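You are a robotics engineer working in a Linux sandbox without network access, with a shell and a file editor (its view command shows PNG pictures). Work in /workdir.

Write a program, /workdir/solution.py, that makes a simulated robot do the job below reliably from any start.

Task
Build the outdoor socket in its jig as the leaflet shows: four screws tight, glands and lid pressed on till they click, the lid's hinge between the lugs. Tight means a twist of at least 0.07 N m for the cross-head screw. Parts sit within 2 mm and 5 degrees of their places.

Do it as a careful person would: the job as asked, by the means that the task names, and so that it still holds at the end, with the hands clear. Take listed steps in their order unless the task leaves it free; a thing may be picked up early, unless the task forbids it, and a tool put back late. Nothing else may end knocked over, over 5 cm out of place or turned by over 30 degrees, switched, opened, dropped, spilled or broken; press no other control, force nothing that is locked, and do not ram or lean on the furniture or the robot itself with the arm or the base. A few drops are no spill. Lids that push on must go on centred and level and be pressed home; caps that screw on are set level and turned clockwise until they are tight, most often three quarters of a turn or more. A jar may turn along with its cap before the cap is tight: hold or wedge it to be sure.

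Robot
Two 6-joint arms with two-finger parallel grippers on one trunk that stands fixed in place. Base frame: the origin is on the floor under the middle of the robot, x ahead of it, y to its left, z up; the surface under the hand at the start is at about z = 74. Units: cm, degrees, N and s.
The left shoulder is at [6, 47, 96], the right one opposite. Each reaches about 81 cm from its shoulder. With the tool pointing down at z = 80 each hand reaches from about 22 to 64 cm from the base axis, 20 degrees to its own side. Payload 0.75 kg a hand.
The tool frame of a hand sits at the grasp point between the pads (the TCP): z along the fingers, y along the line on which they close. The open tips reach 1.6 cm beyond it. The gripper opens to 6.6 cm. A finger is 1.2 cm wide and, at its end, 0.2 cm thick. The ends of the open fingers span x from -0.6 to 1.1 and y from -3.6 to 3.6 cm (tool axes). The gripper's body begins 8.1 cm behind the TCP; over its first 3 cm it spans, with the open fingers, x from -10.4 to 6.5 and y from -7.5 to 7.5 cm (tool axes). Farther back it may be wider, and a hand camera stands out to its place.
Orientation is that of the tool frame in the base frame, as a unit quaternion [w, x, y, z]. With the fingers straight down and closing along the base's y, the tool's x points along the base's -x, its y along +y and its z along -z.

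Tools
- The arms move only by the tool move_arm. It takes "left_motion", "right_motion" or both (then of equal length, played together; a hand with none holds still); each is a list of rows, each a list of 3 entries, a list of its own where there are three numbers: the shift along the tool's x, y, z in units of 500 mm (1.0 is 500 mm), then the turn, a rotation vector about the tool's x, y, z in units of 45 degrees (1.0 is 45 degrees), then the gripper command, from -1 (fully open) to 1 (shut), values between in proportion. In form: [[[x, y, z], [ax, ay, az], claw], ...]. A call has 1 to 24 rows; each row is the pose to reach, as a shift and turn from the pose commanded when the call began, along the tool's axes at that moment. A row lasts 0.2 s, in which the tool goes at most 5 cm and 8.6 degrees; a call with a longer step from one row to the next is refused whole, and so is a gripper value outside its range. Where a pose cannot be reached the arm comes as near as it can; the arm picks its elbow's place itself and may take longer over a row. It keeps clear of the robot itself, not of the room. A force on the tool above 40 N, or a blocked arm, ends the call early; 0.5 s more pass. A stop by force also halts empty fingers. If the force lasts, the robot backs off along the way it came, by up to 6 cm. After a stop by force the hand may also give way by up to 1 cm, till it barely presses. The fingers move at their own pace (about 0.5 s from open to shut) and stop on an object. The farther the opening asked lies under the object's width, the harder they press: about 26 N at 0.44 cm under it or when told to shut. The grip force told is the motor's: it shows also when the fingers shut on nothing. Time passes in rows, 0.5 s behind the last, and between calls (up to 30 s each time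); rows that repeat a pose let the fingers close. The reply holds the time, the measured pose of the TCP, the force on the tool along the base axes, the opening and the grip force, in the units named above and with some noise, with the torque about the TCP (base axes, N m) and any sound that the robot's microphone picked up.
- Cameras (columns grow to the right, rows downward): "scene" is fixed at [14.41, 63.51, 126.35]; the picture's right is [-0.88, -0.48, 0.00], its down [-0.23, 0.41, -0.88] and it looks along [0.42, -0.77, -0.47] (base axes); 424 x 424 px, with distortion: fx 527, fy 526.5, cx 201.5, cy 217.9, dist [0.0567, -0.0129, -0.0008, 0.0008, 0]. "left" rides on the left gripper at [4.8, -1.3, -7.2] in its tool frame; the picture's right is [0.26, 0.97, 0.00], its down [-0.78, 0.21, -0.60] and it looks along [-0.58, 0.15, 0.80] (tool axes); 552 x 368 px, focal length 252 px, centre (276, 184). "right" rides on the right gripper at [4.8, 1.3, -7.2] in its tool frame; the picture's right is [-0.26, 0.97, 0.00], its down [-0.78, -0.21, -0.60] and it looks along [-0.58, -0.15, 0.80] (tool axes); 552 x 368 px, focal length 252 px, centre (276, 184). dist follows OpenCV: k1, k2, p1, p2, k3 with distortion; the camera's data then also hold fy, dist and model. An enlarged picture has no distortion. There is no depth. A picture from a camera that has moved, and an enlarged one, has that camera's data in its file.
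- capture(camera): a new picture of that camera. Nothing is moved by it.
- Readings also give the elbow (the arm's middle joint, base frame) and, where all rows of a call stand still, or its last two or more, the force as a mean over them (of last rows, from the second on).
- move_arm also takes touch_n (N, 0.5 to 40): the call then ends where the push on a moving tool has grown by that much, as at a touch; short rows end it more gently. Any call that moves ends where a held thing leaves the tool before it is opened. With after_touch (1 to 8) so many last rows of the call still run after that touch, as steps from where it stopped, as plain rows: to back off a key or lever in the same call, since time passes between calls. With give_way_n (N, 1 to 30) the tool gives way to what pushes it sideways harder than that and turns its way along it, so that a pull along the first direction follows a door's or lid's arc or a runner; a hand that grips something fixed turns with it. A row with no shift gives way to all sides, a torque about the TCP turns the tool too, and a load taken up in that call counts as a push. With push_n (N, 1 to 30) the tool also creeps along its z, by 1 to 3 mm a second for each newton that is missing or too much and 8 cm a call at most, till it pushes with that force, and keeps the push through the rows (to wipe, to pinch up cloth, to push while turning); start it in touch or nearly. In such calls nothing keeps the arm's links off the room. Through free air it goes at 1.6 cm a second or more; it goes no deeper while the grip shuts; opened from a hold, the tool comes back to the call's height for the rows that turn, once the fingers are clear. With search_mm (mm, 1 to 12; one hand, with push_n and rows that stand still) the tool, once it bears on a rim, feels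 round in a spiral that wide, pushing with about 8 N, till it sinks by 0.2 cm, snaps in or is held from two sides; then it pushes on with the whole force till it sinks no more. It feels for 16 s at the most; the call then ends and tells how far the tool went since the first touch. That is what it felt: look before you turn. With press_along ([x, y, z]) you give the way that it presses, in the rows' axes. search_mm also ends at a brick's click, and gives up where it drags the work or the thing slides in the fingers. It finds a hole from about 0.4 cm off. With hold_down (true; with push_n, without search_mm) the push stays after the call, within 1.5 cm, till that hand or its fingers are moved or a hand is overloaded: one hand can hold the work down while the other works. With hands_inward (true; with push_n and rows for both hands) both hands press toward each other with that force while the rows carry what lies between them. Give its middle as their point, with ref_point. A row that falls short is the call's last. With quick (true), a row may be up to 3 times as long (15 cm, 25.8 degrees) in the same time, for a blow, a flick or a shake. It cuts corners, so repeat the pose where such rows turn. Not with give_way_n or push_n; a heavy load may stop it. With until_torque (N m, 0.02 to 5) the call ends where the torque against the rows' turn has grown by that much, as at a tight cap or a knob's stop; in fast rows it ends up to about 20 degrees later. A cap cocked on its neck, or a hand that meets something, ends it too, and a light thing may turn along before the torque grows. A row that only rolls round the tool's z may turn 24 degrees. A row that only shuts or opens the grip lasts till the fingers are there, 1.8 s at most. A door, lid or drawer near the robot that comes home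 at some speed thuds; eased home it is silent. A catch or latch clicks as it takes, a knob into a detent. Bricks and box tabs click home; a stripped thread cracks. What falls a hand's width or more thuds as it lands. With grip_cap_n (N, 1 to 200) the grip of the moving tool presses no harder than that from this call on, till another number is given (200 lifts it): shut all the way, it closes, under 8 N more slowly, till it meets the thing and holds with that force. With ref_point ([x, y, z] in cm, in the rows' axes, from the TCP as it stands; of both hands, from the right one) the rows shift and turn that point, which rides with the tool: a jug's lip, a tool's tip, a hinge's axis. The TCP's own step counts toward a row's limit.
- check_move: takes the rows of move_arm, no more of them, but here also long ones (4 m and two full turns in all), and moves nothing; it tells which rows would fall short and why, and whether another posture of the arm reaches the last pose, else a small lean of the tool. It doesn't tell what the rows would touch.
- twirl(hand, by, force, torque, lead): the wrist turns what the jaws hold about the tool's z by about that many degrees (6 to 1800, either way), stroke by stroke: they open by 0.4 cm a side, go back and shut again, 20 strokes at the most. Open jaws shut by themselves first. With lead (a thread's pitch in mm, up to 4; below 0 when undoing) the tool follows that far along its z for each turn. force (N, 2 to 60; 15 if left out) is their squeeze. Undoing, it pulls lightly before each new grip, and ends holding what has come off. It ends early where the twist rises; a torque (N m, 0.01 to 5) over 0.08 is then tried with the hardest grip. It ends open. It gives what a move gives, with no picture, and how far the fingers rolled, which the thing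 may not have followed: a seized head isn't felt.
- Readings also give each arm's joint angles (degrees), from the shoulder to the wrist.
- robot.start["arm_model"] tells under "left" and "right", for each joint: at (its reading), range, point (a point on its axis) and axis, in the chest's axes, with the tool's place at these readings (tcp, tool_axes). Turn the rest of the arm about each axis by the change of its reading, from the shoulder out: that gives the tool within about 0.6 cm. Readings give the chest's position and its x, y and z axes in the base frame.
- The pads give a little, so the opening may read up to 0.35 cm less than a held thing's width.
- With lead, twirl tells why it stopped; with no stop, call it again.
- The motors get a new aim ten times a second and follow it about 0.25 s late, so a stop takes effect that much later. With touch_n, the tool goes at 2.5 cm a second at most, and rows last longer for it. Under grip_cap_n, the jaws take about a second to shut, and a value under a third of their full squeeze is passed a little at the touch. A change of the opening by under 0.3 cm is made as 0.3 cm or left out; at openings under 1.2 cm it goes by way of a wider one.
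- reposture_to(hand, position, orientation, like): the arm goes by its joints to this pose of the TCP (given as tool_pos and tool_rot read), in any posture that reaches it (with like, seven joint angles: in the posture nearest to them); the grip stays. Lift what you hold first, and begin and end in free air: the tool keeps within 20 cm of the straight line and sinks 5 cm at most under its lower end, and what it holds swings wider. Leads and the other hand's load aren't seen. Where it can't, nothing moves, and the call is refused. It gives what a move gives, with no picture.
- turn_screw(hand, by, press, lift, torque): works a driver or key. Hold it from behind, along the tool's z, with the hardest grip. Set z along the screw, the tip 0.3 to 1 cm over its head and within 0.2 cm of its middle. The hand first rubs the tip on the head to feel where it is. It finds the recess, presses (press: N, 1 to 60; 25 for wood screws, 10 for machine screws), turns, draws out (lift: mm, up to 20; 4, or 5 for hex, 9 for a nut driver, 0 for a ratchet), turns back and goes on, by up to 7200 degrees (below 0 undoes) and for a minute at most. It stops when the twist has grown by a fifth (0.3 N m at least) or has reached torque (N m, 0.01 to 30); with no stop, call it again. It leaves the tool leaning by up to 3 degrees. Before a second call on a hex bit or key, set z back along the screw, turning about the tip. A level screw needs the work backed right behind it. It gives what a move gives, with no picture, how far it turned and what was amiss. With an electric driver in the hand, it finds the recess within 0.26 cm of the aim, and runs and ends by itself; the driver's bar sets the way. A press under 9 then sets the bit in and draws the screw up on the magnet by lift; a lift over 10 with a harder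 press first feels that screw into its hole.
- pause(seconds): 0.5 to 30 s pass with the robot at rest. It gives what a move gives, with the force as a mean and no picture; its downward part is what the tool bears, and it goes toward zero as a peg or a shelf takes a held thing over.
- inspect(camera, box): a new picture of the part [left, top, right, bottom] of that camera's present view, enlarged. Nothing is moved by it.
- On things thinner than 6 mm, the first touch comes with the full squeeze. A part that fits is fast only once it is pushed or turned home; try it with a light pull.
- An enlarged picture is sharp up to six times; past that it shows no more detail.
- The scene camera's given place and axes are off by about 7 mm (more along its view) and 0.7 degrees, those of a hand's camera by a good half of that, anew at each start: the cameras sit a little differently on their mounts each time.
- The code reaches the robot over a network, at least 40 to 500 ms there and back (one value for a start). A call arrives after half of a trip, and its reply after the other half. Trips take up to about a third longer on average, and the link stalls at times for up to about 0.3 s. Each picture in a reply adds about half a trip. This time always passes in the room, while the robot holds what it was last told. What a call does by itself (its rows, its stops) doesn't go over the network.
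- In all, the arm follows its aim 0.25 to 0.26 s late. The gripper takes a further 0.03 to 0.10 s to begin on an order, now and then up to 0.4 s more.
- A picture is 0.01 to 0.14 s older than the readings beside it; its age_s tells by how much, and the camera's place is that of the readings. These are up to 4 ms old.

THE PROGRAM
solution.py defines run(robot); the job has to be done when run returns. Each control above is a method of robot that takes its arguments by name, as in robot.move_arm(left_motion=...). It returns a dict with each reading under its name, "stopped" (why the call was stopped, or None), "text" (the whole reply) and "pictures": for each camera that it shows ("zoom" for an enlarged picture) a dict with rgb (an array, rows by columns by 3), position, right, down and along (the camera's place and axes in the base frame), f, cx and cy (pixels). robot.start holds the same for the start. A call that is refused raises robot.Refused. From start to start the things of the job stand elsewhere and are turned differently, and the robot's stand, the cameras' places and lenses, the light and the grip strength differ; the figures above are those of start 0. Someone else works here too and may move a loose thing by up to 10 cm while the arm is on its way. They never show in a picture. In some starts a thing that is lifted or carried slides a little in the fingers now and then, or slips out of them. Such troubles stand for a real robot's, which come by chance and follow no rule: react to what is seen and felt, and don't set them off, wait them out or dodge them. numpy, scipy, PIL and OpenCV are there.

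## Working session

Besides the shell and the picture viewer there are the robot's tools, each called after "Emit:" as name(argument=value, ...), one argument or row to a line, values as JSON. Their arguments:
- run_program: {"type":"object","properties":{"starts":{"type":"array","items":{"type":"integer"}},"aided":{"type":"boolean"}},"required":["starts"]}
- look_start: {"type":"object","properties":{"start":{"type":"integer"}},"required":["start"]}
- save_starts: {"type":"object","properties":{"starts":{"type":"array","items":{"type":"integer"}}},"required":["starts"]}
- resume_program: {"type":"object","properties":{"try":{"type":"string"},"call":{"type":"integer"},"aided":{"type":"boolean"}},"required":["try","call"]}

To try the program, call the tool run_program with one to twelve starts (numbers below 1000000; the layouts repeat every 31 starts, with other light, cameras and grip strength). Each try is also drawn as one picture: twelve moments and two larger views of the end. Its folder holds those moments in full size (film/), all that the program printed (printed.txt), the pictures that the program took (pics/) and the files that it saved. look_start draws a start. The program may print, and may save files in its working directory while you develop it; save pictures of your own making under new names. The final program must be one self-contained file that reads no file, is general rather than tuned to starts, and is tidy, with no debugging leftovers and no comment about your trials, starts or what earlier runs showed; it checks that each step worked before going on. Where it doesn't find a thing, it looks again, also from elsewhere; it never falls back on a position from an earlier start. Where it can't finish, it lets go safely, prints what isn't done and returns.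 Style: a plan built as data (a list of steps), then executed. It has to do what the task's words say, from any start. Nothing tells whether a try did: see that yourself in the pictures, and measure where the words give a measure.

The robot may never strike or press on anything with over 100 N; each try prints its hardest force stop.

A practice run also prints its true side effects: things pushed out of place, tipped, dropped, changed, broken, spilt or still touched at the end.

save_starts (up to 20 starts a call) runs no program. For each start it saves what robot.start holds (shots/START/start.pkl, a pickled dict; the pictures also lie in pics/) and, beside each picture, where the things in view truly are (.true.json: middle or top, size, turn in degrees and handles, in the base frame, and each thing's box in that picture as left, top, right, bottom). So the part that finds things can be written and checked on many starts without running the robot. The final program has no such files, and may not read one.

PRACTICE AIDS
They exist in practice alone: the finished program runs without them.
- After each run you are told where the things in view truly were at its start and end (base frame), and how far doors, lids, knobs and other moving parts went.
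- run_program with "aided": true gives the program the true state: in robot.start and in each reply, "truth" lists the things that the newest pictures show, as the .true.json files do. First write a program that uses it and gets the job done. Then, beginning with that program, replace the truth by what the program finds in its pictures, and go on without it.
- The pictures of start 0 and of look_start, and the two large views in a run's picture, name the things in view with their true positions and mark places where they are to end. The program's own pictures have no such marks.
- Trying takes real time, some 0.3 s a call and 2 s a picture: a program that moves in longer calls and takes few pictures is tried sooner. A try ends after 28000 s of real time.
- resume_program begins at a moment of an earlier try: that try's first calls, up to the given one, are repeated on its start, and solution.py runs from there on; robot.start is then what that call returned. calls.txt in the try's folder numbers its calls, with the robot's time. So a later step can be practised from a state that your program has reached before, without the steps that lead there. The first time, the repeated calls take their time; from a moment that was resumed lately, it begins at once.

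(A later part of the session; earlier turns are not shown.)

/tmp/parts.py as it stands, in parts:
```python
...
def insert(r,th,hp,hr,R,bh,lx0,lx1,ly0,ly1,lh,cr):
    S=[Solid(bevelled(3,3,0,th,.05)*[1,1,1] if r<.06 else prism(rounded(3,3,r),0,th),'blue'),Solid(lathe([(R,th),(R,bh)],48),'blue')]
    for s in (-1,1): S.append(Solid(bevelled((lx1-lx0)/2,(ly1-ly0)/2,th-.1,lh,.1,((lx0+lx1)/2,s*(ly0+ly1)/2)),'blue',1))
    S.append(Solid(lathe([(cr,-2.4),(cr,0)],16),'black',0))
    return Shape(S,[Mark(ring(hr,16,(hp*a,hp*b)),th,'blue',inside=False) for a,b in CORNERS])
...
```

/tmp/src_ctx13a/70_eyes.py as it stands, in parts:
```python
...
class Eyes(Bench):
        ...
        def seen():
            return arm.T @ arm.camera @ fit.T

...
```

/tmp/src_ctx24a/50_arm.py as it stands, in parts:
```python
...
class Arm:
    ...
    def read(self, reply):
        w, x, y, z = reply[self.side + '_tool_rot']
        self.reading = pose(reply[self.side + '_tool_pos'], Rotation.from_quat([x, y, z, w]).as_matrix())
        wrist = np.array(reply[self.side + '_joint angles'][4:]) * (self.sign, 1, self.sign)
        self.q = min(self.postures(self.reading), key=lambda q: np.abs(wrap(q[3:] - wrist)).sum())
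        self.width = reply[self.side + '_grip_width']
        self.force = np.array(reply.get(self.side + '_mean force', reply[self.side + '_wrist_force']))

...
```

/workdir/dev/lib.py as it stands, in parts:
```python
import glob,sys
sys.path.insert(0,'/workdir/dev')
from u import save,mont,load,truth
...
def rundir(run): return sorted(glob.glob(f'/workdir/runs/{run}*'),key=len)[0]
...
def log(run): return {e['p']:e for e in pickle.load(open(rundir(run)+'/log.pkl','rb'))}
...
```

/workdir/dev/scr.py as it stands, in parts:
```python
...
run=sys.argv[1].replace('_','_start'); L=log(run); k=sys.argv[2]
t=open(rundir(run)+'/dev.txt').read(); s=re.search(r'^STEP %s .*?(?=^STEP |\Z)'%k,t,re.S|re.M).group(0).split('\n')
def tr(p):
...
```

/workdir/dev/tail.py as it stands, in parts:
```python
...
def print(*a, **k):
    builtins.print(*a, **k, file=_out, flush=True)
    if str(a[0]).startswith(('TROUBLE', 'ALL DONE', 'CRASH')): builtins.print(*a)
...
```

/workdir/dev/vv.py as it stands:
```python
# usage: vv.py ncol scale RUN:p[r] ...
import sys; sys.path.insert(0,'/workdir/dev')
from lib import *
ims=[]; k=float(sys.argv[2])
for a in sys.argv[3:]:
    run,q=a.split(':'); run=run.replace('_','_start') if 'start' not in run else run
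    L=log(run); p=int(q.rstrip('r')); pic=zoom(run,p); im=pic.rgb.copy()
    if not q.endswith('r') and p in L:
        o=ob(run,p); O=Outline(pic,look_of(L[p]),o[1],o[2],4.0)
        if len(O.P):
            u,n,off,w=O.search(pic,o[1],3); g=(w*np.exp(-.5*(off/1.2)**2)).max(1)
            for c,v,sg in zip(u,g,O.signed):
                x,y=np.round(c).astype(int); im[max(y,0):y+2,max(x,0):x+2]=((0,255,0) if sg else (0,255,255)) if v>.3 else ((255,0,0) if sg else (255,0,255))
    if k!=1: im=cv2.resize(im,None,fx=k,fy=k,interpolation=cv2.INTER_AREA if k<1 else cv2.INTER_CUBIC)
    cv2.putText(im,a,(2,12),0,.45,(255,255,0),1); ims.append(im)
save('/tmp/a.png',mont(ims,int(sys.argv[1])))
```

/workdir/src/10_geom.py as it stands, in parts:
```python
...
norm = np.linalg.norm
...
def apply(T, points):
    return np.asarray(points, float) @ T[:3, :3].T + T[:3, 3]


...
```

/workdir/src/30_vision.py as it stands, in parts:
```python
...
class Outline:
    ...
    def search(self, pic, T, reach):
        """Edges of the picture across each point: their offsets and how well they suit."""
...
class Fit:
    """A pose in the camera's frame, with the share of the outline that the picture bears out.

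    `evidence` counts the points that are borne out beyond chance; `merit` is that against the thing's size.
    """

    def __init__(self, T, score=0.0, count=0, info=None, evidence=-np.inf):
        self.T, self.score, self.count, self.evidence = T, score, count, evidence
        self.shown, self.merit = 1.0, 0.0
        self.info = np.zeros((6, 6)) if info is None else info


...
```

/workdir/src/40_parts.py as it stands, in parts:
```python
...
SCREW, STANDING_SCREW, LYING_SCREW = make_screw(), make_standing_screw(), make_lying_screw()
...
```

Emit:
run_program(
  starts=[328,329,330,331,352,344,345,346,348,349],
  aided=true,
)

```text
start 328: the program ran to its end; ended at 1514 s after 925 calls; force stops 0; side effects: none; picture: runs/087_start328/film.png
truly, at the start (base frame, cm): large socket box middle [41.2, 9.0, 76.5], turned 131.0 degrees; terminal strip middle [38.4, -3.5, 74.7], turned 76.0 degrees; large gasket middle [44.5, 32.6, 75.4], turned -95.0 degrees; large socket insert middle [36.5, -11.1, 76.2], turned 169.0 degrees; large cable gland middle [45.9, -25.0, 75.5], turned 96.0 degrees; large cable gland middle [46.6, -32.2, 75.5], turned 96.0 degrees; large socket lid middle [46.6, 22.0, 74.6], turned 105.0 degrees; electric cross screwdriver middle [60.5, -20.8, 89.9], turned -88.0 degrees; gasket rest middle [44.5, 32.6, 74.6], turned -95.0 degrees; way bar (green end pushed in: it drives in; red: o middle [60.0, -20.8, 84.8], slid to 0.5 (shut -0.5, open 0.5); screw stand middle [44.3, -28.9, 74.6], turned -84.0 degrees; cross screwdriver middle [60.8, -29.1, 84.1], turned -88.0 degrees; spring clip middle [45.4, 43.4, 77.7], turned -90.0 degrees; electric cross screwdriver shaft middle [60.5, -20.8, 79.5], turned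 to -0.0 degrees (shut 0.0, open 360.0); tool block middle [60.7, -25.0, 77.5], turned -88.0 degrees; spring clip middle [45.4, 47.8, 77.7], turned -90.0 degrees
truly, at the end (base frame, cm): large socket box middle [50.5, -5.0, 77.9], turned 90.0 degrees; terminal strip middle [50.4, -5.0, 76.4], turned 0.0 degrees; large gasket middle [50.4, -5.0, 80.5], turned -180.0 degrees; large socket insert middle [50.6, -5.0, 79.9], turned -90.0 degrees; large cable gland middle [50.4, -1.7, 77.3], turned 0.0 degrees; large cable gland middle [50.5, -8.3, 77.3], turned 0.0 degrees; cross-head screw middle [52.7, -2.7, 80.8], turned -10.0 degrees; cross-head screw middle [52.7, -7.3, 80.8], turned 108.0 degrees; cross-head screw middle [48.2, -2.7, 80.8], turned 9.0 degrees; cross-head screw middle [48.2, -7.3, 80.8], turned -106.0 degrees; large socket lid middle [46.6, 22.0, 74.6], turned 105.0 degrees; way bar (green end pushed in: it drives in; red: o middle [59.9, -20.8, 84.8], slid to 0.5 (shut -0.5, open 0.5); electric cross screwdriver middle [60.3, -20.6, 89.9], turned -73.0 degrees; tool block middle [60.7, -25.0, 77.5], turned -88.0 degrees; cross screwdriver middle [60.8, -29.1, 84.1], turned -88.0 degrees; screw stand middle [44.2, -28.5, 74.6], turned -86.0 degrees
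truly, parts that move: way bar (green end pushed in: it drives in; red: o slides from -5 (shut) to 5 (open) mm: 5 at the start, 5 to 5 on the way, 5 at the end; electric cross screwdriver shaft turns from 0 (shut) to 360 (open) degrees: -0 at the start, -102.1 to -0 on the way, -102.1 at the end
ALL DONE; drops 2

start 329: the program ran to its end; ended at 1938 s after 1023 calls; force stops 0; side effects: none; picture: runs/087_start329/film.png
truly, at the start (base frame, cm): large socket box middle [39.6, 9.2, 76.5], turned 72.0 degrees; terminal strip middle [50.0, 10.8, 74.7], turned -69.0 degrees; large gasket middle [43.9, 32.4, 75.4], turned -105.0 degrees; large socket insert middle [34.0, -5.7, 76.2], turned 160.0 degrees; large cable gland middle [45.4, -20.5, 75.5], turned 60.0 degrees; large cable gland middle [41.9, -26.7, 75.5], turned 60.0 degrees; cross-head screw middle [42.7, -16.8, 75.2], turned 60.0 degrees; cross-head screw middle [40.9, -20.0, 75.2], turned 60.0 degrees; cross-head screw middle [39.1, -23.1, 75.2], turned 60.0 degrees; cross-head screw middle [37.3, -26.2, 75.2], turned 60.0 degrees; large socket lid middle [61.8, 6.3, 74.6], turned -27.0 degrees; electric cross screwdriver middle [60.0, -21.7, 89.9], turned -86.0 degrees; screw stand middle [41.9, -22.7, 74.6], turned -120.0 degrees; way bar (green end pushed in: it drives in; red: o middle [59.5, -21.7, 84.8], slid to 0.5 (shut -0.5, open 0.5); cross screwdriver middle [60.8, -30.0, 84.1], turned -86.0 degrees; electric cross screwdriver shaft middle [60.1, -21.7, 79.5], turned to -0.0 degrees (shut 0.0, open 360.0)
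truly, at the end (base frame, cm): large socket box middle [50.4, -5.0, 77.9], turned 90.0 degrees; terminal strip middle [50.5, -4.9, 76.4], turned 0.0 degrees; large gasket middle [50.4, -5.0, 80.5], turned 90.0 degrees; large socket insert middle [50.5, -5.0, 79.9], turned -90.0 degrees; large cable gland middle [50.5, -1.7, 77.3], turned 0.0 degrees; large cable gland middle [50.4, -8.2, 77.3], turned 180.0 degrees; cross-head screw middle [52.7, -2.7, 80.8], turned 0.0 degrees; cross-head screw middle [52.7, -7.2, 80.8], turned 40.0 degrees; cross-head screw middle [48.2, -2.7, 80.8], turned -36.0 degrees; cross-head screw middle [48.1, -7.2, 80.8], turned -151.0 degrees; large socket lid middle [61.8, 6.3, 74.6], turned -27.0 degrees; way bar (green end pushed in: it drives in; red: o middle [59.5, -21.6, 84.9], slid to 0.5 (shut -0.5, open 0.5); electric cross screwdriver middle [60.1, -21.5, 89.9], turned -85.0 degrees; electric cross screwdriver shaft middle [60.0, -21.6, 79.5], turned to -343.5 degrees (shut 0.0, open 360.0); screw stand middle [42.0, -22.4, 74.6], turned -120.0 degrees; tool block middle [60.3, -25.9, 77.5], turned -85.0 degrees
truly, parts that move: way bar (green end pushed in: it drives in; red: o slides from -5 (shut) to 5 (open) mm: 5 at the start, 5 to 5 on the way, 5 at the end; electric cross screwdriver shaft turns from 0 (shut) to 360 (open) degrees: -0 at the start, -343.5 to 2.5 on the way, -343.5 at the end
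TROUBLE in 4 lay the terminal strip into its pocket : the terminal strip slipped out of the fingers
TROUBLE in 4 lay the terminal strip into its pocket : the terminal strip slipped out of the fingers
TROUBLE in 7 lay the gasket on the box : the gasket slipped out of the fingers
ALL DONE; drops 3

start 330: the program ran to its end; ended at 1997 s after 1098 calls; force stops 0; side effects: none; picture: runs/087_start330/film.png
truly, at the start (base frame, cm): large socket box middle [45.0, 11.1, 76.5], turned -150.0 degrees; terminal strip middle [51.6, -14.2, 74.7], turned 73.0 degrees; large gasket middle [43.1, 26.4, 75.4], turned -70.0 degrees; large socket insert middle [55.5, 6.8, 76.2], turned 149.0 degrees; large cable gland middle [37.7, -15.7, 75.5], turned 89.0 degrees; large cable gland middle [37.5, -22.9, 75.5], turned 89.0 degrees; cross-head screw middle [33.6, -13.7, 75.2], turned 89.0 degrees; cross-head screw middle [33.5, -17.3, 75.2], turned 89.0 degrees; cross-head screw middle [33.4, -20.9, 75.2], turned 89.0 degrees; cross-head screw middle [33.3, -24.5, 75.2], turned 89.0 degrees; large socket lid middle [55.0, 16.7, 74.6], turned 153.0 degrees; gasket rest middle [43.1, 26.4, 74.6], turned -70.0 degrees; screw stand middle [35.6, -19.3, 74.6], turned -91.0 degrees; electric cross screwdriver middle [60.8, -23.6, 89.9], turned -90.0 degrees; spring clip middle [45.4, 43.4, 77.7], turned -90.0 degrees; way bar (green end pushed in: it drives in; red: o middle [60.3, -23.6, 84.8], slid to 0.5 (shut -0.5, open 0.5)
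truly, at the end (base frame, cm): large socket box middle [50.4, -5.0, 77.9], turned 91.0 degrees; terminal strip middle [50.3, -5.0, 76.4], turned 1.0 degrees; large gasket middle [50.4, -5.0, 80.5], turned 0.0 degrees; large socket insert middle [50.5, -5.0, 79.9], turned -90.0 degrees; large cable gland middle [50.3, -1.7, 77.3], turned -179.0 degrees; large cable gland middle [50.4, -8.2, 77.3], turned -179.0 degrees; cross-head screw middle [52.8, -4.0, 81.7], turned 90.0 degrees; cross-head screw middle [33.1, -17.1, 75.2], turned 89.0 degrees; cross-head screw middle [33.1, -20.7, 75.2], turned 89.0 degrees; cross-head screw middle [33.0, -24.3, 75.2], turned 89.0 degrees; large socket lid middle [55.0, 16.7, 74.6], turned 153.0 degrees; electric cross screwdriver middle [61.1, -23.7, 89.9], turned -89.0 degrees; gasket rest middle [43.2, 26.4, 74.6], turned -70.0 degrees; way bar (green end pushed in: it drives in; red: o middle [60.5, -23.6, 84.9], slid to 0.5 (shut -0.5, open 0.5); screw stand middle [35.3, -19.0, 74.6], turned -91.0 degrees; spring clip middle [45.4, 43.4, 77.7], turned -90.0 degrees
truly, parts that move: way bar (green end pushed in: it drives in; red: o slides from -5 (shut) to 5 (open) mm: 5 at the start, 5 to 5 on the way, 5 at the end; electric cross screwdriver shaft turns from 0 (shut) to 360 (open) degrees: -0 at the start, -27 to 1.4 on the way, -26.8 at the end
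TROUBLE in 5 press in the right gland : the right gland slipped out of the fingers
TROUBLE in 7 lay the gasket on the box : the gasket slipped out of the fingers
TROUBLE in 7 lay the gasket on the box : the gasket slipped out of the fingers
TROUBLE in 7 lay the gasket on the box : the gasket slipped out of the fingers
TROUBLE in 9 stand screw 1 in its hole : there is no room to move the screw 1 to
TROUBLE: capped in 9

start 331: the program ran to its end; ended at 2433 s after 1544 calls; force stops 0; side effects: none; picture: runs/087_start331/film.png
truly, at the start (base frame, cm): large socket box middle [31.8, -1.4, 76.5], turned 115.0 degrees; terminal strip middle [32.6, 13.7, 74.7], turned 153.0 degrees; large gasket middle [46.1, 27.3, 75.4], turned -121.0 degrees; large socket insert middle [48.7, 7.6, 76.2], turned -157.0 degrees; large cable gland middle [35.5, -18.9, 75.5], turned 114.0 degrees; large cable gland middle [38.4, -25.5, 75.5], turned 114.0 degrees; cross-head screw middle [32.4, -22.3, 75.2], turned 114.0 degrees; cross-head screw middle [33.8, -25.6, 75.2], turned 114.0 degrees; cross-head screw middle [35.3, -28.9, 75.2], turned 114.0 degrees; large socket lid middle [49.8, 16.6, 74.6], turned 2.0 degrees; electric cross screwdriver middle [58.4, -20.4, 89.9], turned -87.0 degrees; screw stand middle [35.2, -23.1, 74.6], turned -66.0 degrees; way bar (green end pushed in: it drives in; red: o middle [57.9, -20.4, 84.8], slid to 0.5 (shut -0.5, open 0.5); cross screwdriver middle [58.9, -28.7, 84.1], turned -87.0 degrees; tool block middle [58.7, -24.6, 77.5], turned -87.0 degrees; gasket rest middle [46.1, 27.3, 74.6], turned -121.0 degrees
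truly, at the end (base frame, cm): large socket box middle [50.4, -5.0, 77.9], turned -90.0 degrees; terminal strip middle [50.5, -4.9, 76.4], turned 0.0 degrees; large gasket middle [50.4, -4.9, 80.5], turned 180.0 degrees; large socket insert middle [50.5, -4.9, 79.9], turned -90.0 degrees; large cable gland middle [50.4, -1.7, 77.3], turned -180.0 degrees; large cable gland middle [50.4, -8.2, 77.3], turned 0.0 degrees; cross-head screw middle [52.7, -2.7, 80.8], turned -100.0 degrees; cross-head screw middle [52.7, -7.2, 80.8], turned 179.0 degrees; cross-head screw middle [48.1, -2.7, 80.8], turned -41.0 degrees; cross-head screw middle [48.2, -7.2, 80.8], turned 146.0 degrees; large socket lid middle [49.8, 16.6, 74.6], turned 2.0 degrees; way bar (green end pushed in: it drives in; red: o middle [57.9, -20.4, 84.8], slid to 0.5 (shut -0.5, open 0.5); electric cross screwdriver middle [58.4, -20.4, 89.9], turned -87.0 degrees; electric cross screwdriver shaft middle [58.5, -20.4, 79.5], turned to -0.0 degrees (shut 0.0, open 360.0); tool block middle [58.7, -24.6, 77.5], turned -87.0 degrees; screw stand middle [35.2, -22.8, 74.6], turned -66.0 degrees
truly, parts that move: way bar (green end pushed in: it drives in; red: o slides from -5 (shut) to 5 (open) mm: 5 at the start, 5 to 5 on the way, 5 at the end; electric cross screwdriver shaft turns from 0 (shut) to 360 (open) degrees: -0 at the start, -0 to -0 on the way, -0 at the end
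TROUBLE in 3 set the box into the jig : the box slipped out of the fingers
TROUBLE in 10 stand screw 2 in its hole : the screw 2 has turned in the fingers
TROUBLE in 10 stand screw 2 in its hole : screw 2 does not go into its hole
TROUBLE in 10 stand screw 2 in its hole : screw 2 does not go into its hole
TROUBLE in 12 stand screw 4 in its hole : could not find the screw 4
ALL DONE; drops 3

start 352: the program ran to its end; ended at 1720 s after 1008 calls; force stops 0; side effects: none; picture: runs/087_start352/film.png
truly, at the start (base frame, cm): large socket box middle [48.7, 5.2, 76.5], turned -105.0 degrees; terminal strip middle [37.7, 18.7, 74.7], turned 130.0 degrees; large gasket middle [46.9, 23.8, 75.4], turned -66.0 degrees; large socket insert middle [39.4, -22.7, 76.2], turned -21.0 degrees; large cable gland middle [54.1, -24.3, 75.5], turned 87.0 degrees; large cable gland middle [53.7, -31.5, 75.5], turned 87.0 degrees; large socket lid middle [59.5, 15.1, 74.6], turned 176.0 degrees; gasket rest middle [46.9, 23.8, 74.6], turned -66.0 degrees; electric cross screwdriver middle [62.1, -27.5, 89.9], turned -90.0 degrees; way bar (green end pushed in: it drives in; red: o middle [61.6, -27.5, 84.8], slid to 0.5 (shut -0.5, open 0.5); terminal cover middle [55.9, 34.5, 75.0], turned -90.0 degrees; spring clip middle [45.4, 42.8, 77.7], turned -90.0 degrees; screw stand middle [51.9, -27.9, 74.6], turned -93.0 degrees; cross screwdriver middle [62.2, -35.8, 84.1], turned -90.0 degrees
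truly, at the end (base frame, cm): large socket box middle [50.4, -10.0, 77.9], turned -90.0 degrees; terminal strip middle [50.4, -9.9, 76.4], turned 0.0 degrees; large gasket middle [50.4, -10.0, 80.5], turned -90.0 degrees; large socket insert middle [50.5, -10.0, 79.9], turned -90.0 degrees; cross-head screw middle [57.5, 1.2, 74.3], turned 19.0 degrees; large socket lid middle [59.5, 15.1, 74.6], turned 176.0 degrees; electric cross screwdriver middle [62.4, -27.4, 89.9], turned -95.0 degrees; way bar (green end pushed in: it drives in; red: o middle [61.8, -27.4, 84.9], slid to 0.5 (shut -0.5, open 0.5); cross screwdriver middle [62.4, -35.8, 84.1], turned -90.0 degrees; electric cross screwdriver shaft middle [62.2, -27.5, 79.5], turned to -0.5 degrees (shut 0.0, open 360.0); tool block middle [62.2, -31.7, 77.5], turned -90.0 degrees; screw stand middle [51.9, -27.8, 74.6], turned -93.0 degrees; outdoor socket leaflet middle [77.9, 3.9, 87.3], turned -83.0 degrees; gasket rest middle [46.9, 23.9, 74.6], turned -66.0 degrees; terminal cover middle [55.9, 34.5, 75.0], turned -90.0 degrees; spring clip middle [45.4, 42.8, 77.7], turned -90.0 degrees
truly, parts that move: way bar (green end pushed in: it drives in; red: o slides from -5 (shut) to 5 (open) mm: 5 at the start, 5 to 5 on the way, 5 at the end; electric cross screwdriver shaft turns from 0 (shut) to 360 (open) degrees: -0 at the start, -1 to 0.3 on the way, -0.5 at the end
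TROUBLE in 9 stand screw 1 in its hole : the screw 1 does not sit right
TROUBLE in 9 stand screw 1 in its hole : the screw 1 slipped out of the fingers
TROUBLE: capped in 9

start 344: the program ran to its end; ended at 1760 s after 1040 calls; force stops 0; side effects: none; picture: runs/087_start344/film.png
truly, at the start (base frame, cm): large socket box middle [38.3, -6.9, 76.5], turned -104.0 degrees; terminal strip middle [46.3, -16.4, 74.7], turned -82.0 degrees; large gasket middle [64.3, 26.6, 75.4], turned -127.0 degrees; large socket insert middle [65.0, -4.6, 76.2], turned -102.0 degrees; large cable gland middle [52.1, -28.1, 75.5], turned 84.0 degrees; large cable gland middle [51.3, -35.2, 75.5], turned 84.0 degrees; cross-head screw middle [48.1, -25.8, 75.2], turned 84.0 degrees; cross-head screw middle [47.7, -29.4, 75.2], turned 84.0 degrees; cross-head screw middle [47.3, -33.0, 75.2], turned 84.0 degrees; cross-head screw middle [46.9, -36.5, 75.2], turned 84.0 degrees; large socket lid middle [57.6, 13.0, 74.6], turned 42.0 degrees; electric cross screwdriver middle [64.8, -31.2, 89.9], turned -93.0 degrees; spring clip middle [50.4, 38.4, 77.7], turned -90.0 degrees; screw stand middle [49.7, -31.5, 74.6], turned -96.0 degrees; gasket rest middle [64.3, 26.6, 74.6], turned -127.0 degrees; way bar (green end pushed in: it drives in; red: o middle [64.4, -31.2, 84.8], slid to 0.5 (shut -0.5, open 0.5)
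truly, at the end (base frame, cm): large socket box middle [55.4, -10.0, 77.9], turned -90.0 degrees; terminal strip middle [55.5, -10.0, 76.4], turned 180.0 degrees; large gasket middle [55.4, -10.0, 80.5], turned 90.0 degrees; large socket insert middle [55.5, -10.0, 79.9], turned -90.0 degrees; large cable gland middle [55.4, -13.3, 77.3], turned 0.0 degrees; cross-head screw middle [47.6, -29.3, 75.2], turned 84.0 degrees; cross-head screw middle [47.2, -32.9, 75.2], turned 84.0 degrees; cross-head screw middle [46.8, -36.5, 75.2], turned 84.0 degrees; large socket lid middle [57.6, 13.0, 74.6], turned 42.0 degrees; electric cross screwdriver middle [65.0, -31.3, 89.9], turned -98.0 degrees; screw stand middle [49.6, -31.5, 74.6], turned -96.0 degrees; way bar (green end pushed in: it drives in; red: o middle [64.5, -31.2, 84.9], slid to 0.5 (shut -0.5, open 0.5); cross screwdriver middle [64.7, -39.5, 84.1], turned -92.0 degrees; electric cross screwdriver shaft middle [65.0, -31.2, 79.5], turned to 1.9 degrees (shut 0.0, open 360.0); tool block middle [64.7, -35.4, 77.5], turned -92.0 degrees; spring clip middle [50.4, 38.4, 77.7], turned -90.0 degrees
truly, parts that move: way bar (green end pushed in: it drives in; red: o slides from -5 (shut) to 5 (open) mm: 5 at the start, 5 to 5 on the way, 5 at the end; electric cross screwdriver shaft turns from 0 (shut) to 360 (open) degrees: 2.9 at the start, 1.8 to 5 on the way, 1.9 at the end
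TROUBLE in 9 stand screw 1 in its hole : could not find the screw 1
TROUBLE in 9 stand screw 1 in its hole : there is no room to move the screw 1 to
TROUBLE in 9 stand screw 1 in its hole : could not find the screw 1
TROUBLE in 9 stand screw 1 in its hole : there is no room to move the screw 1 to
TROUBLE: capped in 9

start 345: the program ran to its end; ended at 2225 s after 1331 calls; force stops 0; side effects: os rack power is still touched; picture: runs/087_start345/film.png
truly, at the start (base frame, cm): large socket box middle [52.3, 10.6, 76.5], turned -4.0 degrees; terminal strip middle [60.8, 14.6, 74.7], turned 46.0 degrees; large gasket middle [44.7, 27.9, 75.4], turned -123.0 degrees; large socket insert middle [27.0, 1.4, 76.2], turned -141.0 degrees; large cable gland middle [50.1, -25.2, 75.5], turned 99.0 degrees; large cable gland middle [51.3, -32.3, 75.5], turned 99.0 degrees; cross-head screw middle [45.7, -24.1, 75.2], turned 99.0 degrees; large socket lid middle [56.2, 23.9, 74.6], turned -90.0 degrees; electric cross screwdriver middle [59.7, -19.4, 89.9], turned -88.0 degrees; way bar (green end pushed in: it drives in; red: o middle [59.3, -19.4, 84.8], slid to 0.5 (shut -0.5, open 0.5); gasket rest middle [44.7, 27.9, 74.6], turned -123.0 degrees; cross screwdriver middle [60.1, -27.8, 84.1], turned -88.0 degrees; screw stand middle [48.8, -29.2, 74.6], turned -81.0 degrees; electric cross screwdriver shaft middle [59.8, -19.4, 79.5], turned to -0.0 degrees (shut 0.0, open 360.0); tool block middle [60.0, -23.6, 77.5], turned -88.0 degrees; spring clip middle [45.4, 43.4, 77.7], turned -90.0 degrees
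truly, at the end (base frame, cm): large socket box middle [50.4, -4.9, 77.9], turned -90.0 degrees; terminal strip middle [50.5, -4.9, 76.4], turned 0.0 degrees; large gasket middle [50.4, -5.0, 80.5], turned -90.0 degrees; large socket insert middle [50.5, -4.9, 79.9], turned -90.0 degrees; large cable gland middle [50.4, -8.2, 77.3], turned 0.0 degrees; large socket lid middle [56.2, 23.9, 74.6], turned -90.0 degrees; electric cross screwdriver middle [59.8, -19.4, 98.6], turned -72.0 degrees; way bar (green end pushed in: it drives in; red: o middle [59.3, -19.6, 93.5], slid to 0.5 (shut -0.5, open 0.5); electric cross screwdriver shaft middle [59.8, -19.5, 88.2], turned to -556.9 degrees (shut 0.0, open 360.0); cross screwdriver middle [60.2, -27.8, 84.1], turned -88.0 degrees; tool block middle [59.9, -23.7, 77.5], turned -88.0 degrees; screw stand middle [48.8, -29.0, 74.6], turned -83.0 degrees; outdoor socket leaflet middle [79.1, -1.3, 87.3], turned -82.0 degrees; spring clip middle [45.4, 43.4, 77.7], turned -90.0 degrees; gasket rest middle [44.6, 27.8, 74.6], turned -123.0 degrees; spring clip middle [45.4, 47.8, 77.7], turned -90.0 degrees
truly, parts that move: way bar (green end pushed in: it drives in; red: o slides from -5 (shut) to 5 (open) mm: 5 at the start, 5 to 5 on the way, 5 at the end; electric cross screwdriver shaft turns from 0 (shut) to 360 (open) degrees: -0 at the start, -557.5 to -0 on the way, -556.9 at the end
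TROUBLE in 9 stand screw 1 in its hole : screw 1 does not go into its hole
TROUBLE in 11 stand screw 3 in its hole : no hand gets at screw 3
TROUBLE in 11 stand screw 3 in its hole : could not find the screw 3
TROUBLE in 11 stand screw 3 in its hole : there is no room to move the screw 3 to
TROUBLE in 11 stand screw 3 in its hole : could not find the screw 3
TROUBLE in 11 stand screw 3 in its hole : there is no room to move the screw 3 to
TROUBLE: capped in 11

start 346: the program ran to its end; ended at 2437 s after 1322 calls; force stops 0; side effects: os rack power is still touched; picture: runs/087_start346/film.png
truly, at the start (base frame, cm): large socket box middle [51.6, 8.7, 76.5], turned -56.0 degrees; terminal strip middle [65.2, 6.3, 74.7], turned 146.0 degrees; large gasket middle [43.1, 23.2, 75.4], turned -85.0 degrees; large socket insert middle [49.7, 36.6, 76.2], turned -87.0 degrees; large cable gland middle [46.0, -24.7, 75.5], turned 92.0 degrees; large cable gland middle [46.2, -31.9, 75.5], turned 92.0 degrees; large socket lid middle [57.0, 23.2, 74.6], turned -174.0 degrees; gasket rest middle [43.1, 23.2, 74.6], turned -85.0 degrees; electric cross screwdriver middle [59.8, -24.0, 89.9], turned -89.0 degrees; spring clip middle [45.4, 43.4, 77.7], turned -90.0 degrees; terminal cover middle [55.9, 39.5, 75.0], turned -90.0 degrees; way bar (green end pushed in: it drives in; red: o middle [59.3, -24.0, 84.8], slid to 0.5 (shut -0.5, open 0.5); screw stand middle [44.1, -28.4, 74.6], turned -88.0 degrees; spring clip middle [45.4, 47.8, 77.7], turned -90.0 degrees; cross screwdriver middle [60.0, -32.4, 84.1], turned -89.0 degrees; electric cross screwdriver shaft middle [59.9, -24.0, 79.5], turned to -0.0 degrees (shut 0.0, open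 360.0)
truly, at the end (base frame, cm): large socket box middle [50.4, -5.0, 77.9], turned -90.0 degrees; terminal strip middle [50.4, -5.1, 76.4], turned 1.0 degrees; large gasket middle [50.4, -5.0, 80.5], turned -90.0 degrees; large socket insert middle [50.5, -4.9, 79.9], turned -90.0 degrees; large cable gland middle [50.4, -1.7, 77.3], turned 0.0 degrees; large socket lid middle [57.0, 23.2, 74.6], turned -174.0 degrees; electric cross screwdriver middle [51.5, -42.6, 109.9], turned -130.0 degrees; way bar (green end pushed in: it drives in; red: o middle [51.1, -42.2, 104.8], slid to 0.5 (shut -0.5, open 0.5); electric cross screwdriver shaft middle [51.4, -42.5, 99.5], turned to -528.4 degrees (shut 0.0, open 360.0); screw stand middle [43.8, -25.9, 74.6], turned -87.0 degrees; tool block middle [59.9, -28.3, 77.5], turned -89.0 degrees; cross screwdriver middle [59.9, -32.7, 84.1], turned -89.0 degrees; gasket rest middle [43.1, 23.1, 74.6], turned -85.0 degrees; outdoor socket leaflet middle [81.7, -6.1, 87.3], turned -90.0 degrees
truly, parts that move: way bar (green end pushed in: it drives in; red: o slides from -5 (shut) to 5 (open) mm: 5 at the start, 5 to 5 on the way, 5 at the end; electric cross screwdriver shaft turns from 0 (shut) to 360 (open) degrees: -0 at the start, -528.4 to -0 on the way, -528.4 at the end
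TROUBLE in 11 stand screw 3 in its hole : could not find the screw 3
TROUBLE: capped in 11

start 348: the program ran to its end; ended at 1937 s after 1001 calls; force stops 0; side effects: none; picture: runs/087_start348/film.png
truly, at the start (base frame, cm): large socket box middle [46.7, 11.4, 76.5], turned -57.0 degrees; terminal strip middle [32.0, 15.6, 74.7], turned -89.0 degrees; large gasket middle [37.9, 23.6, 75.4], turned -89.0 degrees; large socket insert middle [58.7, -6.4, 76.3], turned 58.0 degrees; large cable gland middle [41.8, -17.9, 75.5], turned 60.0 degrees; large cable gland middle [38.2, -24.2, 75.5], turned 60.0 degrees; cross-head screw middle [39.1, -14.3, 75.2], turned 60.0 degrees; cross-head screw middle [37.3, -17.4, 75.2], turned 60.0 degrees; cross-head screw middle [35.5, -20.5, 75.2], turned 60.0 degrees; cross-head screw middle [33.6, -23.6, 75.2], turned 60.0 degrees; large socket lid middle [48.4, 24.6, 74.6], turned -127.0 degrees; gasket rest middle [37.9, 23.6, 74.6], turned -89.0 degrees; screw stand middle [38.2, -20.1, 74.6], turned -120.0 degrees; electric cross screwdriver middle [59.7, -25.3, 89.9], turned -68.0 degrees; way bar (green end pushed in: it drives in; red: o middle [59.3, -25.5, 84.8], slid to 0.5 (shut -0.5, open 0.5); electric cross screwdriver shaft middle [59.7, -25.3, 79.5], turned to -0.0 degrees (shut 0.0, open 360.0)
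truly, at the end (base frame, cm): large socket box middle [50.4, -5.0, 77.9], turned -89.0 degrees; terminal strip middle [50.4, -5.0, 76.4], turned -179.0 degrees; large gasket middle [50.4, -5.0, 80.5], turned 91.0 degrees; large socket insert middle [50.5, -5.0, 79.9], turned -89.0 degrees; large cable gland middle [50.3, -1.8, 77.3], turned 0.0 degrees; large cable gland middle [50.4, -8.3, 77.3], turned -179.0 degrees; cross-head screw middle [52.6, -2.7, 80.8], turned 33.0 degrees; cross-head screw middle [52.7, -7.3, 80.8], turned -59.0 degrees; cross-head screw middle [48.1, -2.8, 80.8], turned -83.0 degrees; cross-head screw middle [48.1, -7.3, 80.8], turned -92.0 degrees; large socket lid middle [48.4, 24.6, 74.6], turned -127.0 degrees; electric cross screwdriver middle [59.9, -24.9, 89.9], turned -83.0 degrees; screw stand middle [37.6, -21.4, 74.6], turned -123.0 degrees; tool block middle [61.4, -29.2, 77.5], turned -68.0 degrees; gasket rest middle [37.9, 23.6, 74.6], turned -88.0 degrees; outdoor socket leaflet middle [77.8, 11.8, 87.3], turned -84.0 degrees
truly, parts that move: way bar (green end pushed in: it drives in; red: o slides from -5 (shut) to 5 (open) mm: 5 at the start, 5 to 5 on the way, 5 at the end; electric cross screwdriver shaft turns from 0 (shut) to 360 (open) degrees: -0 at the start, -4.7 to 0.2 on the way, -1.7 at the end
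TROUBLE in 10 stand screw 2 in its hole : no hand gets at screw 2
ALL DONE; drops 2

start 349: the program ran to its end; ended at 1620 s after 908 calls; force stops 0; side effects: none; picture: runs/087_start349/film.png
truly, at the start (base frame, cm): large socket box middle [31.9, 14.3, 76.5], turned 67.0 degrees; terminal strip middle [38.8, -10.5, 74.7], turned 63.0 degrees; large gasket middle [49.7, 27.6, 75.4], turned -81.0 degrees; large socket insert middle [49.4, 7.4, 76.2], turned -54.0 degrees; large cable gland middle [42.0, -23.4, 75.5], turned 108.0 degrees; large cable gland middle [44.2, -30.2, 75.5], turned 108.0 degrees; cross-head screw middle [37.4, -22.9, 75.2], turned 108.0 degrees; cross-head screw middle [38.5, -26.4, 75.2], turned 108.0 degrees; large socket lid middle [61.0, 19.2, 74.6], turned -19.0 degrees; gasket rest middle [49.7, 27.6, 74.6], turned -81.0 degrees; screw stand middle [41.2, -27.5, 74.6], turned -72.0 degrees; electric cross screwdriver middle [63.9, -22.3, 89.9], turned -76.0 degrees; way bar (green end pushed in: it drives in; red: o middle [63.5, -22.4, 84.8], slid to 0.5 (shut -0.5, open 0.5); spring clip middle [50.4, 38.4, 77.7], turned -90.0 degrees; cross screwdriver middle [66.0, -30.3, 84.1], turned -76.0 degrees; electric cross screwdriver shaft middle [64.0, -22.2, 79.5], turned to -0.0 degrees (shut 0.0, open 360.0)
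truly, at the end (base frame, cm): large socket box middle [55.3, -10.0, 77.9], turned -90.0 degrees; terminal strip middle [55.3, -9.9, 76.4], turned 180.0 degrees; large gasket middle [55.4, -9.9, 80.5], turned 90.0 degrees; large socket insert middle [55.5, -10.0, 79.9], turned -90.0 degrees; large cable gland middle [55.3, -6.7, 77.3], turned 180.0 degrees; large cable gland middle [55.3, -13.2, 77.3], turned 0.0 degrees; cross-head screw middle [57.6, -7.7, 80.8], turned -7.0 degrees; cross-head screw middle [57.6, -12.3, 80.8], turned -10.0 degrees; cross-head screw middle [53.1, -7.7, 80.8], turned -21.0 degrees; cross-head screw middle [53.1, -12.3, 80.8], turned -12.0 degrees; large socket lid middle [61.0, 19.2, 74.6], turned -19.0 degrees; electric cross screwdriver middle [64.2, -22.2, 89.9], turned -66.0 degrees; electric cross screwdriver shaft middle [64.1, -22.2, 79.5], turned to -230.8 degrees (shut 0.0, open 360.0); tool block middle [65.1, -26.3, 77.5], turned -76.0 degrees; screw stand middle [41.2, -27.3, 74.6], turned -73.0 degrees; outdoor socket leaflet middle [80.1, 8.5, 87.3], turned -87.0 degrees
truly, parts that move: way bar (green end pushed in: it drives in; red: o slides from -5 (shut) to 5 (open) mm: 5 at the start, 5 to 5 on the way, 5 at the end; electric cross screwdriver shaft turns from 0 (shut) to 360 (open) degrees: -0 at the start, -230.8 to 5.2 on the way, -230.8 at the end
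ALL DONE; drops 2
```

```bash
cd /workdir && export OMP_NUM_THREADS=1 OPENBLAS_NUM_THREADS=1 && cat > dev/scr2.py <<'E'
# usage: scr2.py RUN STEP : where the stray screw truly was, and what was done
import sys,re; sys.path.insert(0,'/workdir/dev')
from lib import *
run=sys.argv[1].replace('_','_start'); L=log(run); k=sys.argv[2]
t=open(rundir(run)+'/dev.txt').read(); s=re.search(r'^STEP %s .*?(?=^STEP |\Z)'%k,t,re.S|re.M).group(0).split('\n')
last=None; best=None; n=0
def stray(e):
    c=[t for t in e['truth'] or [] if 'cross-head' in t['name']]
    return [(t['centre'],t.get('tilt')) for t in c if not(t.get('tilt',0)<4 and (abs(t['centre'][2]-80.8)<.11 or abs(t['centre'][2]-75.2)<.11))]
def flush():
    global best,n
    if best: print('     %d fits, best'%n,best[1])
    best=None; n=0
for l in s:
    m=re.search(r'p(\d+)\] (\w) sees screw \d ([\d.]+) n(\d+) reach ([\d.]+)',l)
    if m:
        p=int(m.group(1)); e=L[p]; st=stray(e); n+=1
        if st and (last is None or norm(np.subtract(st[0][0],last))>0.5 ) and st[0][0][2]<82: flush(); last=st[0][0]; print('   TRUE p%d'%p,st)
        best=('','p%d %s %.2f n%d ev%.0f at %s'%(p,m.group(2),e['score'],e['count'],e['evidence'],apply(e['cam']@e['T'],SCREW.centre).round(1)))
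    elif re.search('plan|pick|TROUBLE|STOPPED|misfit|clearing|STEP|DROP',l): flush(); print(l[:120].replace('array',''))
flush()
E
for a in "087_330 9" "087_352 9" "087_344 9"; do echo "=== $a"; python3 dev/scr2.py $a | sed 's/fits, best/fits, last/' | cut -c1-105 | head -42; done
```

```text
=== 087_330 9
STEP 9 stand screw 1 in its hole
[534] plan ('screw 1', (False,), 'left', 44, ([ 0. ,  0. , -0.4]), 'n', ([52.96, -2.58]), 7, ([ 0.18, -0.
     5 fits, last p146 l 0.69 n133 ev45 at [ 33.7 -13.2  75.2]
   TRUE p147 [([33.2, -13.4, 77.6], 1)]
     0 fits, last p147 l 0.98 n116 ev73 at [ 33.6 -13.2  77.6]
[555] pick (True, 0.78, ([ 0.02, -0.06,  0.09,  0.05, -0.71, -0.17]))
DROP screw 1 [51.85 -3.71 88.27]
     80 fits, last p179 l 0.00 n0 ev-inf at [ 51.4 -16.6  72.7]
[609] plan ('screw 1', (False,), 'left', 52, ([-0. ,  0. , -0.4]), 'n', ([52.96, -2.58]), -60, ([ 0.1 , -
     1 fits, last p180 l 0.55 n34 ev8 at [52.6 -5.4 81.9]
[613] pick (False, 1.64, None)
     100 fits, last p218 r 0.51 n91 ev15 at [53.8 -0.5 78. ]
[670] plan None
[670] plan None
[685] clearing (([51.35, -3.9 , 84.4 ]), ([52.82,  4.76, 84.91]))
     67 fits, last p248 l 0.57 n110 ev25 at [45.8 -0.1 79.6]
[729] plan ('screw 1', (), 'right', 29, ([-0. ,  0. , -0.4]), 'n', ([52.96, -2.58]), 90, ([ 0.48,  0.06, 
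[765] plan ('screw 1', (False,), 'right', 22, ([-0. ,  0. , -0.4]), 'n', ([52.96, -2.58]), 105, ([ 0.32, 
     4 fits, last p258 r 0.35 n220 ev1 at [52.7 -3.7 81.8]
[781] pick (False, 1.6, None)
   TRUE p261 [([52.8, -4.0, 81.7], 105)]
     87 fits, last p290 r 0.00 n95 ev-33 at [50.4  1.6 75. ]
[824] plan ('screw 1', (False,), 'right', 29, ([-0. ,  0. , -0.4]), 'n', ([52.96, -2.58]), 105, ([ 0.48, 
     1 fits, last p291 r 0.29 n119 ev-8 at [54.2 -6.1 81.2]
[829] pick (False, 1.6, None)
     22 fits, last p299 r 0.00 n0 ev-inf at [55.8  0.5 74.1]
[841] plan ('screw 1', (False,), 'left', 44, ([ 0. ,  0. , -0.4]), 'n', ([52.96, -2.58]), -8, ([ 0.18, -0
     2 fits, last p301 l 0.77 n202 ev85 at [53.2 -3.5 82.2]
[866] pick (False, 1.6, None)
     212 fits, last p378 l 0.00 n0 ev-inf at [ 50.5 -11.4  73.5]
[979] plan None
[979] plan None
TROUBLE in 9 stand screw 1 in its hole : there is no room to move the screw 1 to
     132 fits, last p437 r 0.57 n83 ev18 at [44.4 -1.3 80.4]
TROUBLE: capped in 9
=== 087_352 9
STEP 9 stand screw 1 in its hole
[446] plan ('screw 1', (False,), 'right', 15, ([ 0. ,  0. , -0.4]), 'n', ([52.32, -7.67]), -15, ([ 0.22, 
     4 fits, last p118 r 0.83 n168 ev80 at [ 49.5 -22.3  75.1]
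   TRUE p119 [([50.0, -22.1, 78.1], 2)]
     0 fits, last p119 r 0.97 n200 ev125 at [ 49.6 -22.2  78. ]
[462] pick (True, 0.79, ([ 0.09,  0.08, -0.05, -1.38, -2.17, -0.02]))
DROP screw 1 [50.77 -7.08 86.06]
   TRUE p122 [([50.0, -4.8, 75.7], 81)]
     17 fits, last p127 r 0.00 n0 ev-inf at [44.8 -7.9 76.2]
[479] plan ('screw 1', (False,), 'left', 44, ([-0.44, -0.08, -0.19]), 'n', ([35.25,  6.94]), 165, ([ 0.6 
     3 fits, last p130 l 0.76 n208 ev84 at [49.5 -4.3 76. ]
[502] pick (True, 0.79, ([ 0.03, -0.  , -0.03,  0.59, -0.07,  0.22]))
   TRUE p131 [([35.1, 5.2, 74.3], 81)]
     0 fits, last p131 l 0.60 n109 ev27 at [34.7  5.5 74.2]
[520] plan ('screw 1', (False,), 'left', 52, ([ 0. ,  0. , -0.4]), 'n', ([52.32, -7.67]), 15, ([ 0.3 , -0
     4 fits, last p134 l 0.78 n190 ev82 at [34.6  5.2 74.3]
   TRUE p135 [([35.1, 5.0, 77.2], 80)]
     1 fits, last p135 l 0.34 n192 ev-1 at [34.8  5.3 77.6]
[539] pick (True, 0.79, ([-0.  ,  0.01, -0.01,  0.06,  0.31,  0.36]))
     52 fits, last p160 l 0.92 n166 ev95 at [52.5 -8.3 82.3]
   TRUE p162 [([53.6, -8.3, 81.7], 1)]
     2 fits, last p164 l 0.88 n217 ev115 at [53.4 -8.5 82.3]
   TRUE p166 [([54.2, -8.3, 81.0], 10)]
     18 fits, last p172 r 0.23 n175 ev-21 at [52.5 -8.  81.8]
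TROUBLE in 9 stand screw 1 in its hole : the screw 1 does not sit right
     22 fits, last p180 r 0.00 n0 ev-inf at [44.7 -7.7 75.6]
[677] plan ('screw 1', (False,), 'right', 22, ([ 0. ,  0. , -0.4]), 'n', ([52.32, -7.67]), -23, ([ 0.37, 
     4 fits, last p183 r 0.47 n53 ev6 at [53.1 -8.9 84.2]
[690] pick (True, 0.25, ([ 0.02,  0.01,  0.05,  0.12, -0.17, -0.33]))
TROUBLE in 9 stand screw 1 in its hole : the screw 1 slipped out of the fingers
     42 fits, last p199 r 0.58 n56 ev13 at [45.7 -5.4 76.7]
[715] plan ('screw 1', (False,), 'right', 29, ([-0. , -0. , -0.4]), 'n', ([52.32, -7.67]), -22, ([ 0.48, 
     2 fits, last p201 r 0.62 n142 ev39 at [53.5 -8.4 80.7]
[727] pick (False, 1.58, None)
   TRUE p204 [([59.9, -9.4, 74.3], 81)]
     39 fits, last p217 r 0.44 n14 ev1 at [60.1 18.  73.5]
[751] plan None
[751] plan None
[765] clearing (([58.56, -9.37, 74.55]), ([59.53,  5.56, 74.4 ]))
     2 fits, last p223 r 0.86 n68 ev34 at [59.7 -9.4 74.5]
   TRUE p224 [([60.7, -6.6, 74.3], 81)]
     22 fits, last p232 l 0.41 n152 ev10 at [53.6 -2.4 77.2]
=== 087_344 9
STEP 9 stand screw 1 in its hole
[489] plan ('screw 1', (False,), 'right', 29, ([-0. ,  0. , -0.4]), 'n', ([57.72, -7.86]), -82, ([ 0.48, 
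     4 fits, last p134 r 0.79 n151 ev66 at [ 48.1 -25.9  75.2]
   TRUE p135 [([48.0, -25.8, 78.3], 2)]
     0 fits, last p135 r 0.98 n219 ev138 at [ 48.  -25.8  78.2]
[504] pick (True, 0.79, ([ 0.01, -0.03, -0.12,  0.57, -2.38, -0.28]))
DROP screw 1 [57.87 -7.95 86.4 ]
     282 fits, last p247 l 0.38 n65 ev2 at [54.5 14.2 75. ]
TROUBLE in 9 stand screw 1 in its hole : could not find the screw 1
     19 fits, last p255 r 0.66 n15 ev5 at [ 49.8 -12.9  74.8]
[676] plan None
[676] plan None
TROUBLE in 9 stand screw 1 in its hole : there is no room to move the screw 1 to
     328 fits, last p382 l 0.34 n72 ev-1 at [55.3 15.5 75.8]
TROUBLE in 9 stand screw 1 in its hole : could not find the screw 1
     19 fits, last p390 r 1.00 n8 ev5 at [57.2 -5.6 75.2]
[894] plan ('screw 1', (False,), 'right', 29, ([-0. , -0. , -0.4]), 'n', ([57.72, -7.86]), 7, ([ 0.48,  0
     1 fits, last p391 r 0.56 n95 ev20 at [57.6 -7.9 80.9]
[898] pick (False, 1.56, None)
[899] plan None
[899] plan None
TROUBLE in 9 stand screw 1 in its hole : there is no room to move the screw 1 to
     22 fits, last p409 r 0.00 n0 ev-inf at [ 50.5 -13.2  75.6]
[959] plan ('screw 1', (False,), 'right', 29, ([ 0. ,  0. , -0.4]), 'n', ([57.72, -7.86]), 38, ([ 0.48,  
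     2 fits, last p411 r 0.36 n211 ev2 at [56.8 -7.7 81.7]
[971] pick (False, 1.61, None)
     138 fits, last p461 l 0.22 n41 ev-5 at [58.2 10.4 74.3]
TROUBLE: capped in 9
```

```bash
cd /workdir && export OMP_NUM_THREADS=1 OPENBLAS_NUM_THREADS=1 && cat > /tmp/t.py <<'E'
import sys,re; sys.path.insert(0,'/workdir/dev')
from lib import *
for run,p0 in (('087_start344',135),('087_start330',147),('087_start345',0),('087_start346',0)):
    L=log(run); seen={}
    for p,e in L.items():
        if p<p0: continue
        for t in e['truth'] or []:
            if 'cross-head' in t['name']:
                seen.setdefault((tuple(t['centre']),t.get('tilt')),[]).append(p)
    print(run,[(k,v[0],v[-1],len(v)) for k,v in seen.items() if not (abs(k[0][2]-75.2)<.11 and k[1]<3) and (len(v)>2 or k[1]>8)])
E
python3 /tmp/t.py; python3 dev/vv.py 3 0.75 087_344:391 087_344:411 087_330:301 087_330:258 087_352:164 087_352:183
```

```text
087_start344 [(((57.7, -7.7, 80.8), 0), 136, 450, 128)]
087_start330 [(((51.5, -4.0, 82.7), 0), 148, 258, 99), (((52.8, -4.0, 81.7), 105), 259, 437, 156)]
087_start345 [(((44.0, -24.2, 75.5), 90), 153, 157, 5), (((44.0, -24.3, 78.5), 90), 158, 158, 1), (((53.0, -2.7, 82.9), 6), 159, 161, 3), (((53.0, -2.7, 82.8), 6), 162, 164, 3), (((43.9, -24.0, 78.6), 84), 169, 169, 1), (((29.2, -3.2, 77.6), 43), 170, 170, 1), (((29.2, -3.4, 74.3), 81), 171, 179, 8), (((29.2, -3.2, 77.5), 80), 180, 180, 1), (((52.9, -3.1, 82.8), 4), 181, 183, 3), (((52.8, -3.1, 82.7), 4), 184, 186, 3), (((52.7, -2.8, 80.8), 0), 190, 205, 16), (((53.1, -7.9, 83.2), 1), 197, 200, 4), (((52.7, -7.3, 80.8), 0), 205, 256, 14), (((52.7, -2.7, 80.8), 0), 206, 529, 283), (((51.8, -9.4, 75.7), 81), 213, 256, 10), (((52.7, -7.2, 80.8), 0), 257, 518, 60), (((50.0, -9.2, 75.7), 81), 257, 525, 41)]
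087_start346 [(((48.7, -14.7, 74.3), 81), 148, 155, 2), (((39.5, -15.7, 74.3), 81), 157, 165, 8), (((40.0, -15.7, 77.8), 83), 166, 166, 1), (((29.4, -3.1, 77.5), 81), 167, 167, 1), (((28.7, -3.6, 74.3), 81), 168, 170, 3), (((28.6, -3.6, 77.2), 80), 171, 171, 1), (((52.8, -3.0, 83.2), 4), 172, 174, 3), (((52.8, -2.9, 83.1), 4), 175, 177, 3), (((52.7, -2.7, 80.8), 0), 183, 441, 36), (((52.7, -7.3, 80.8), 0), 197, 480, 46), (((45.6, -24.1, 75.2), 42), 205, 274, 21), (((45.8, -24.6, 75.1), 45), 276, 475, 44), (((45.4, -21.7, 75.1), 49), 476, 478, 2)]
```

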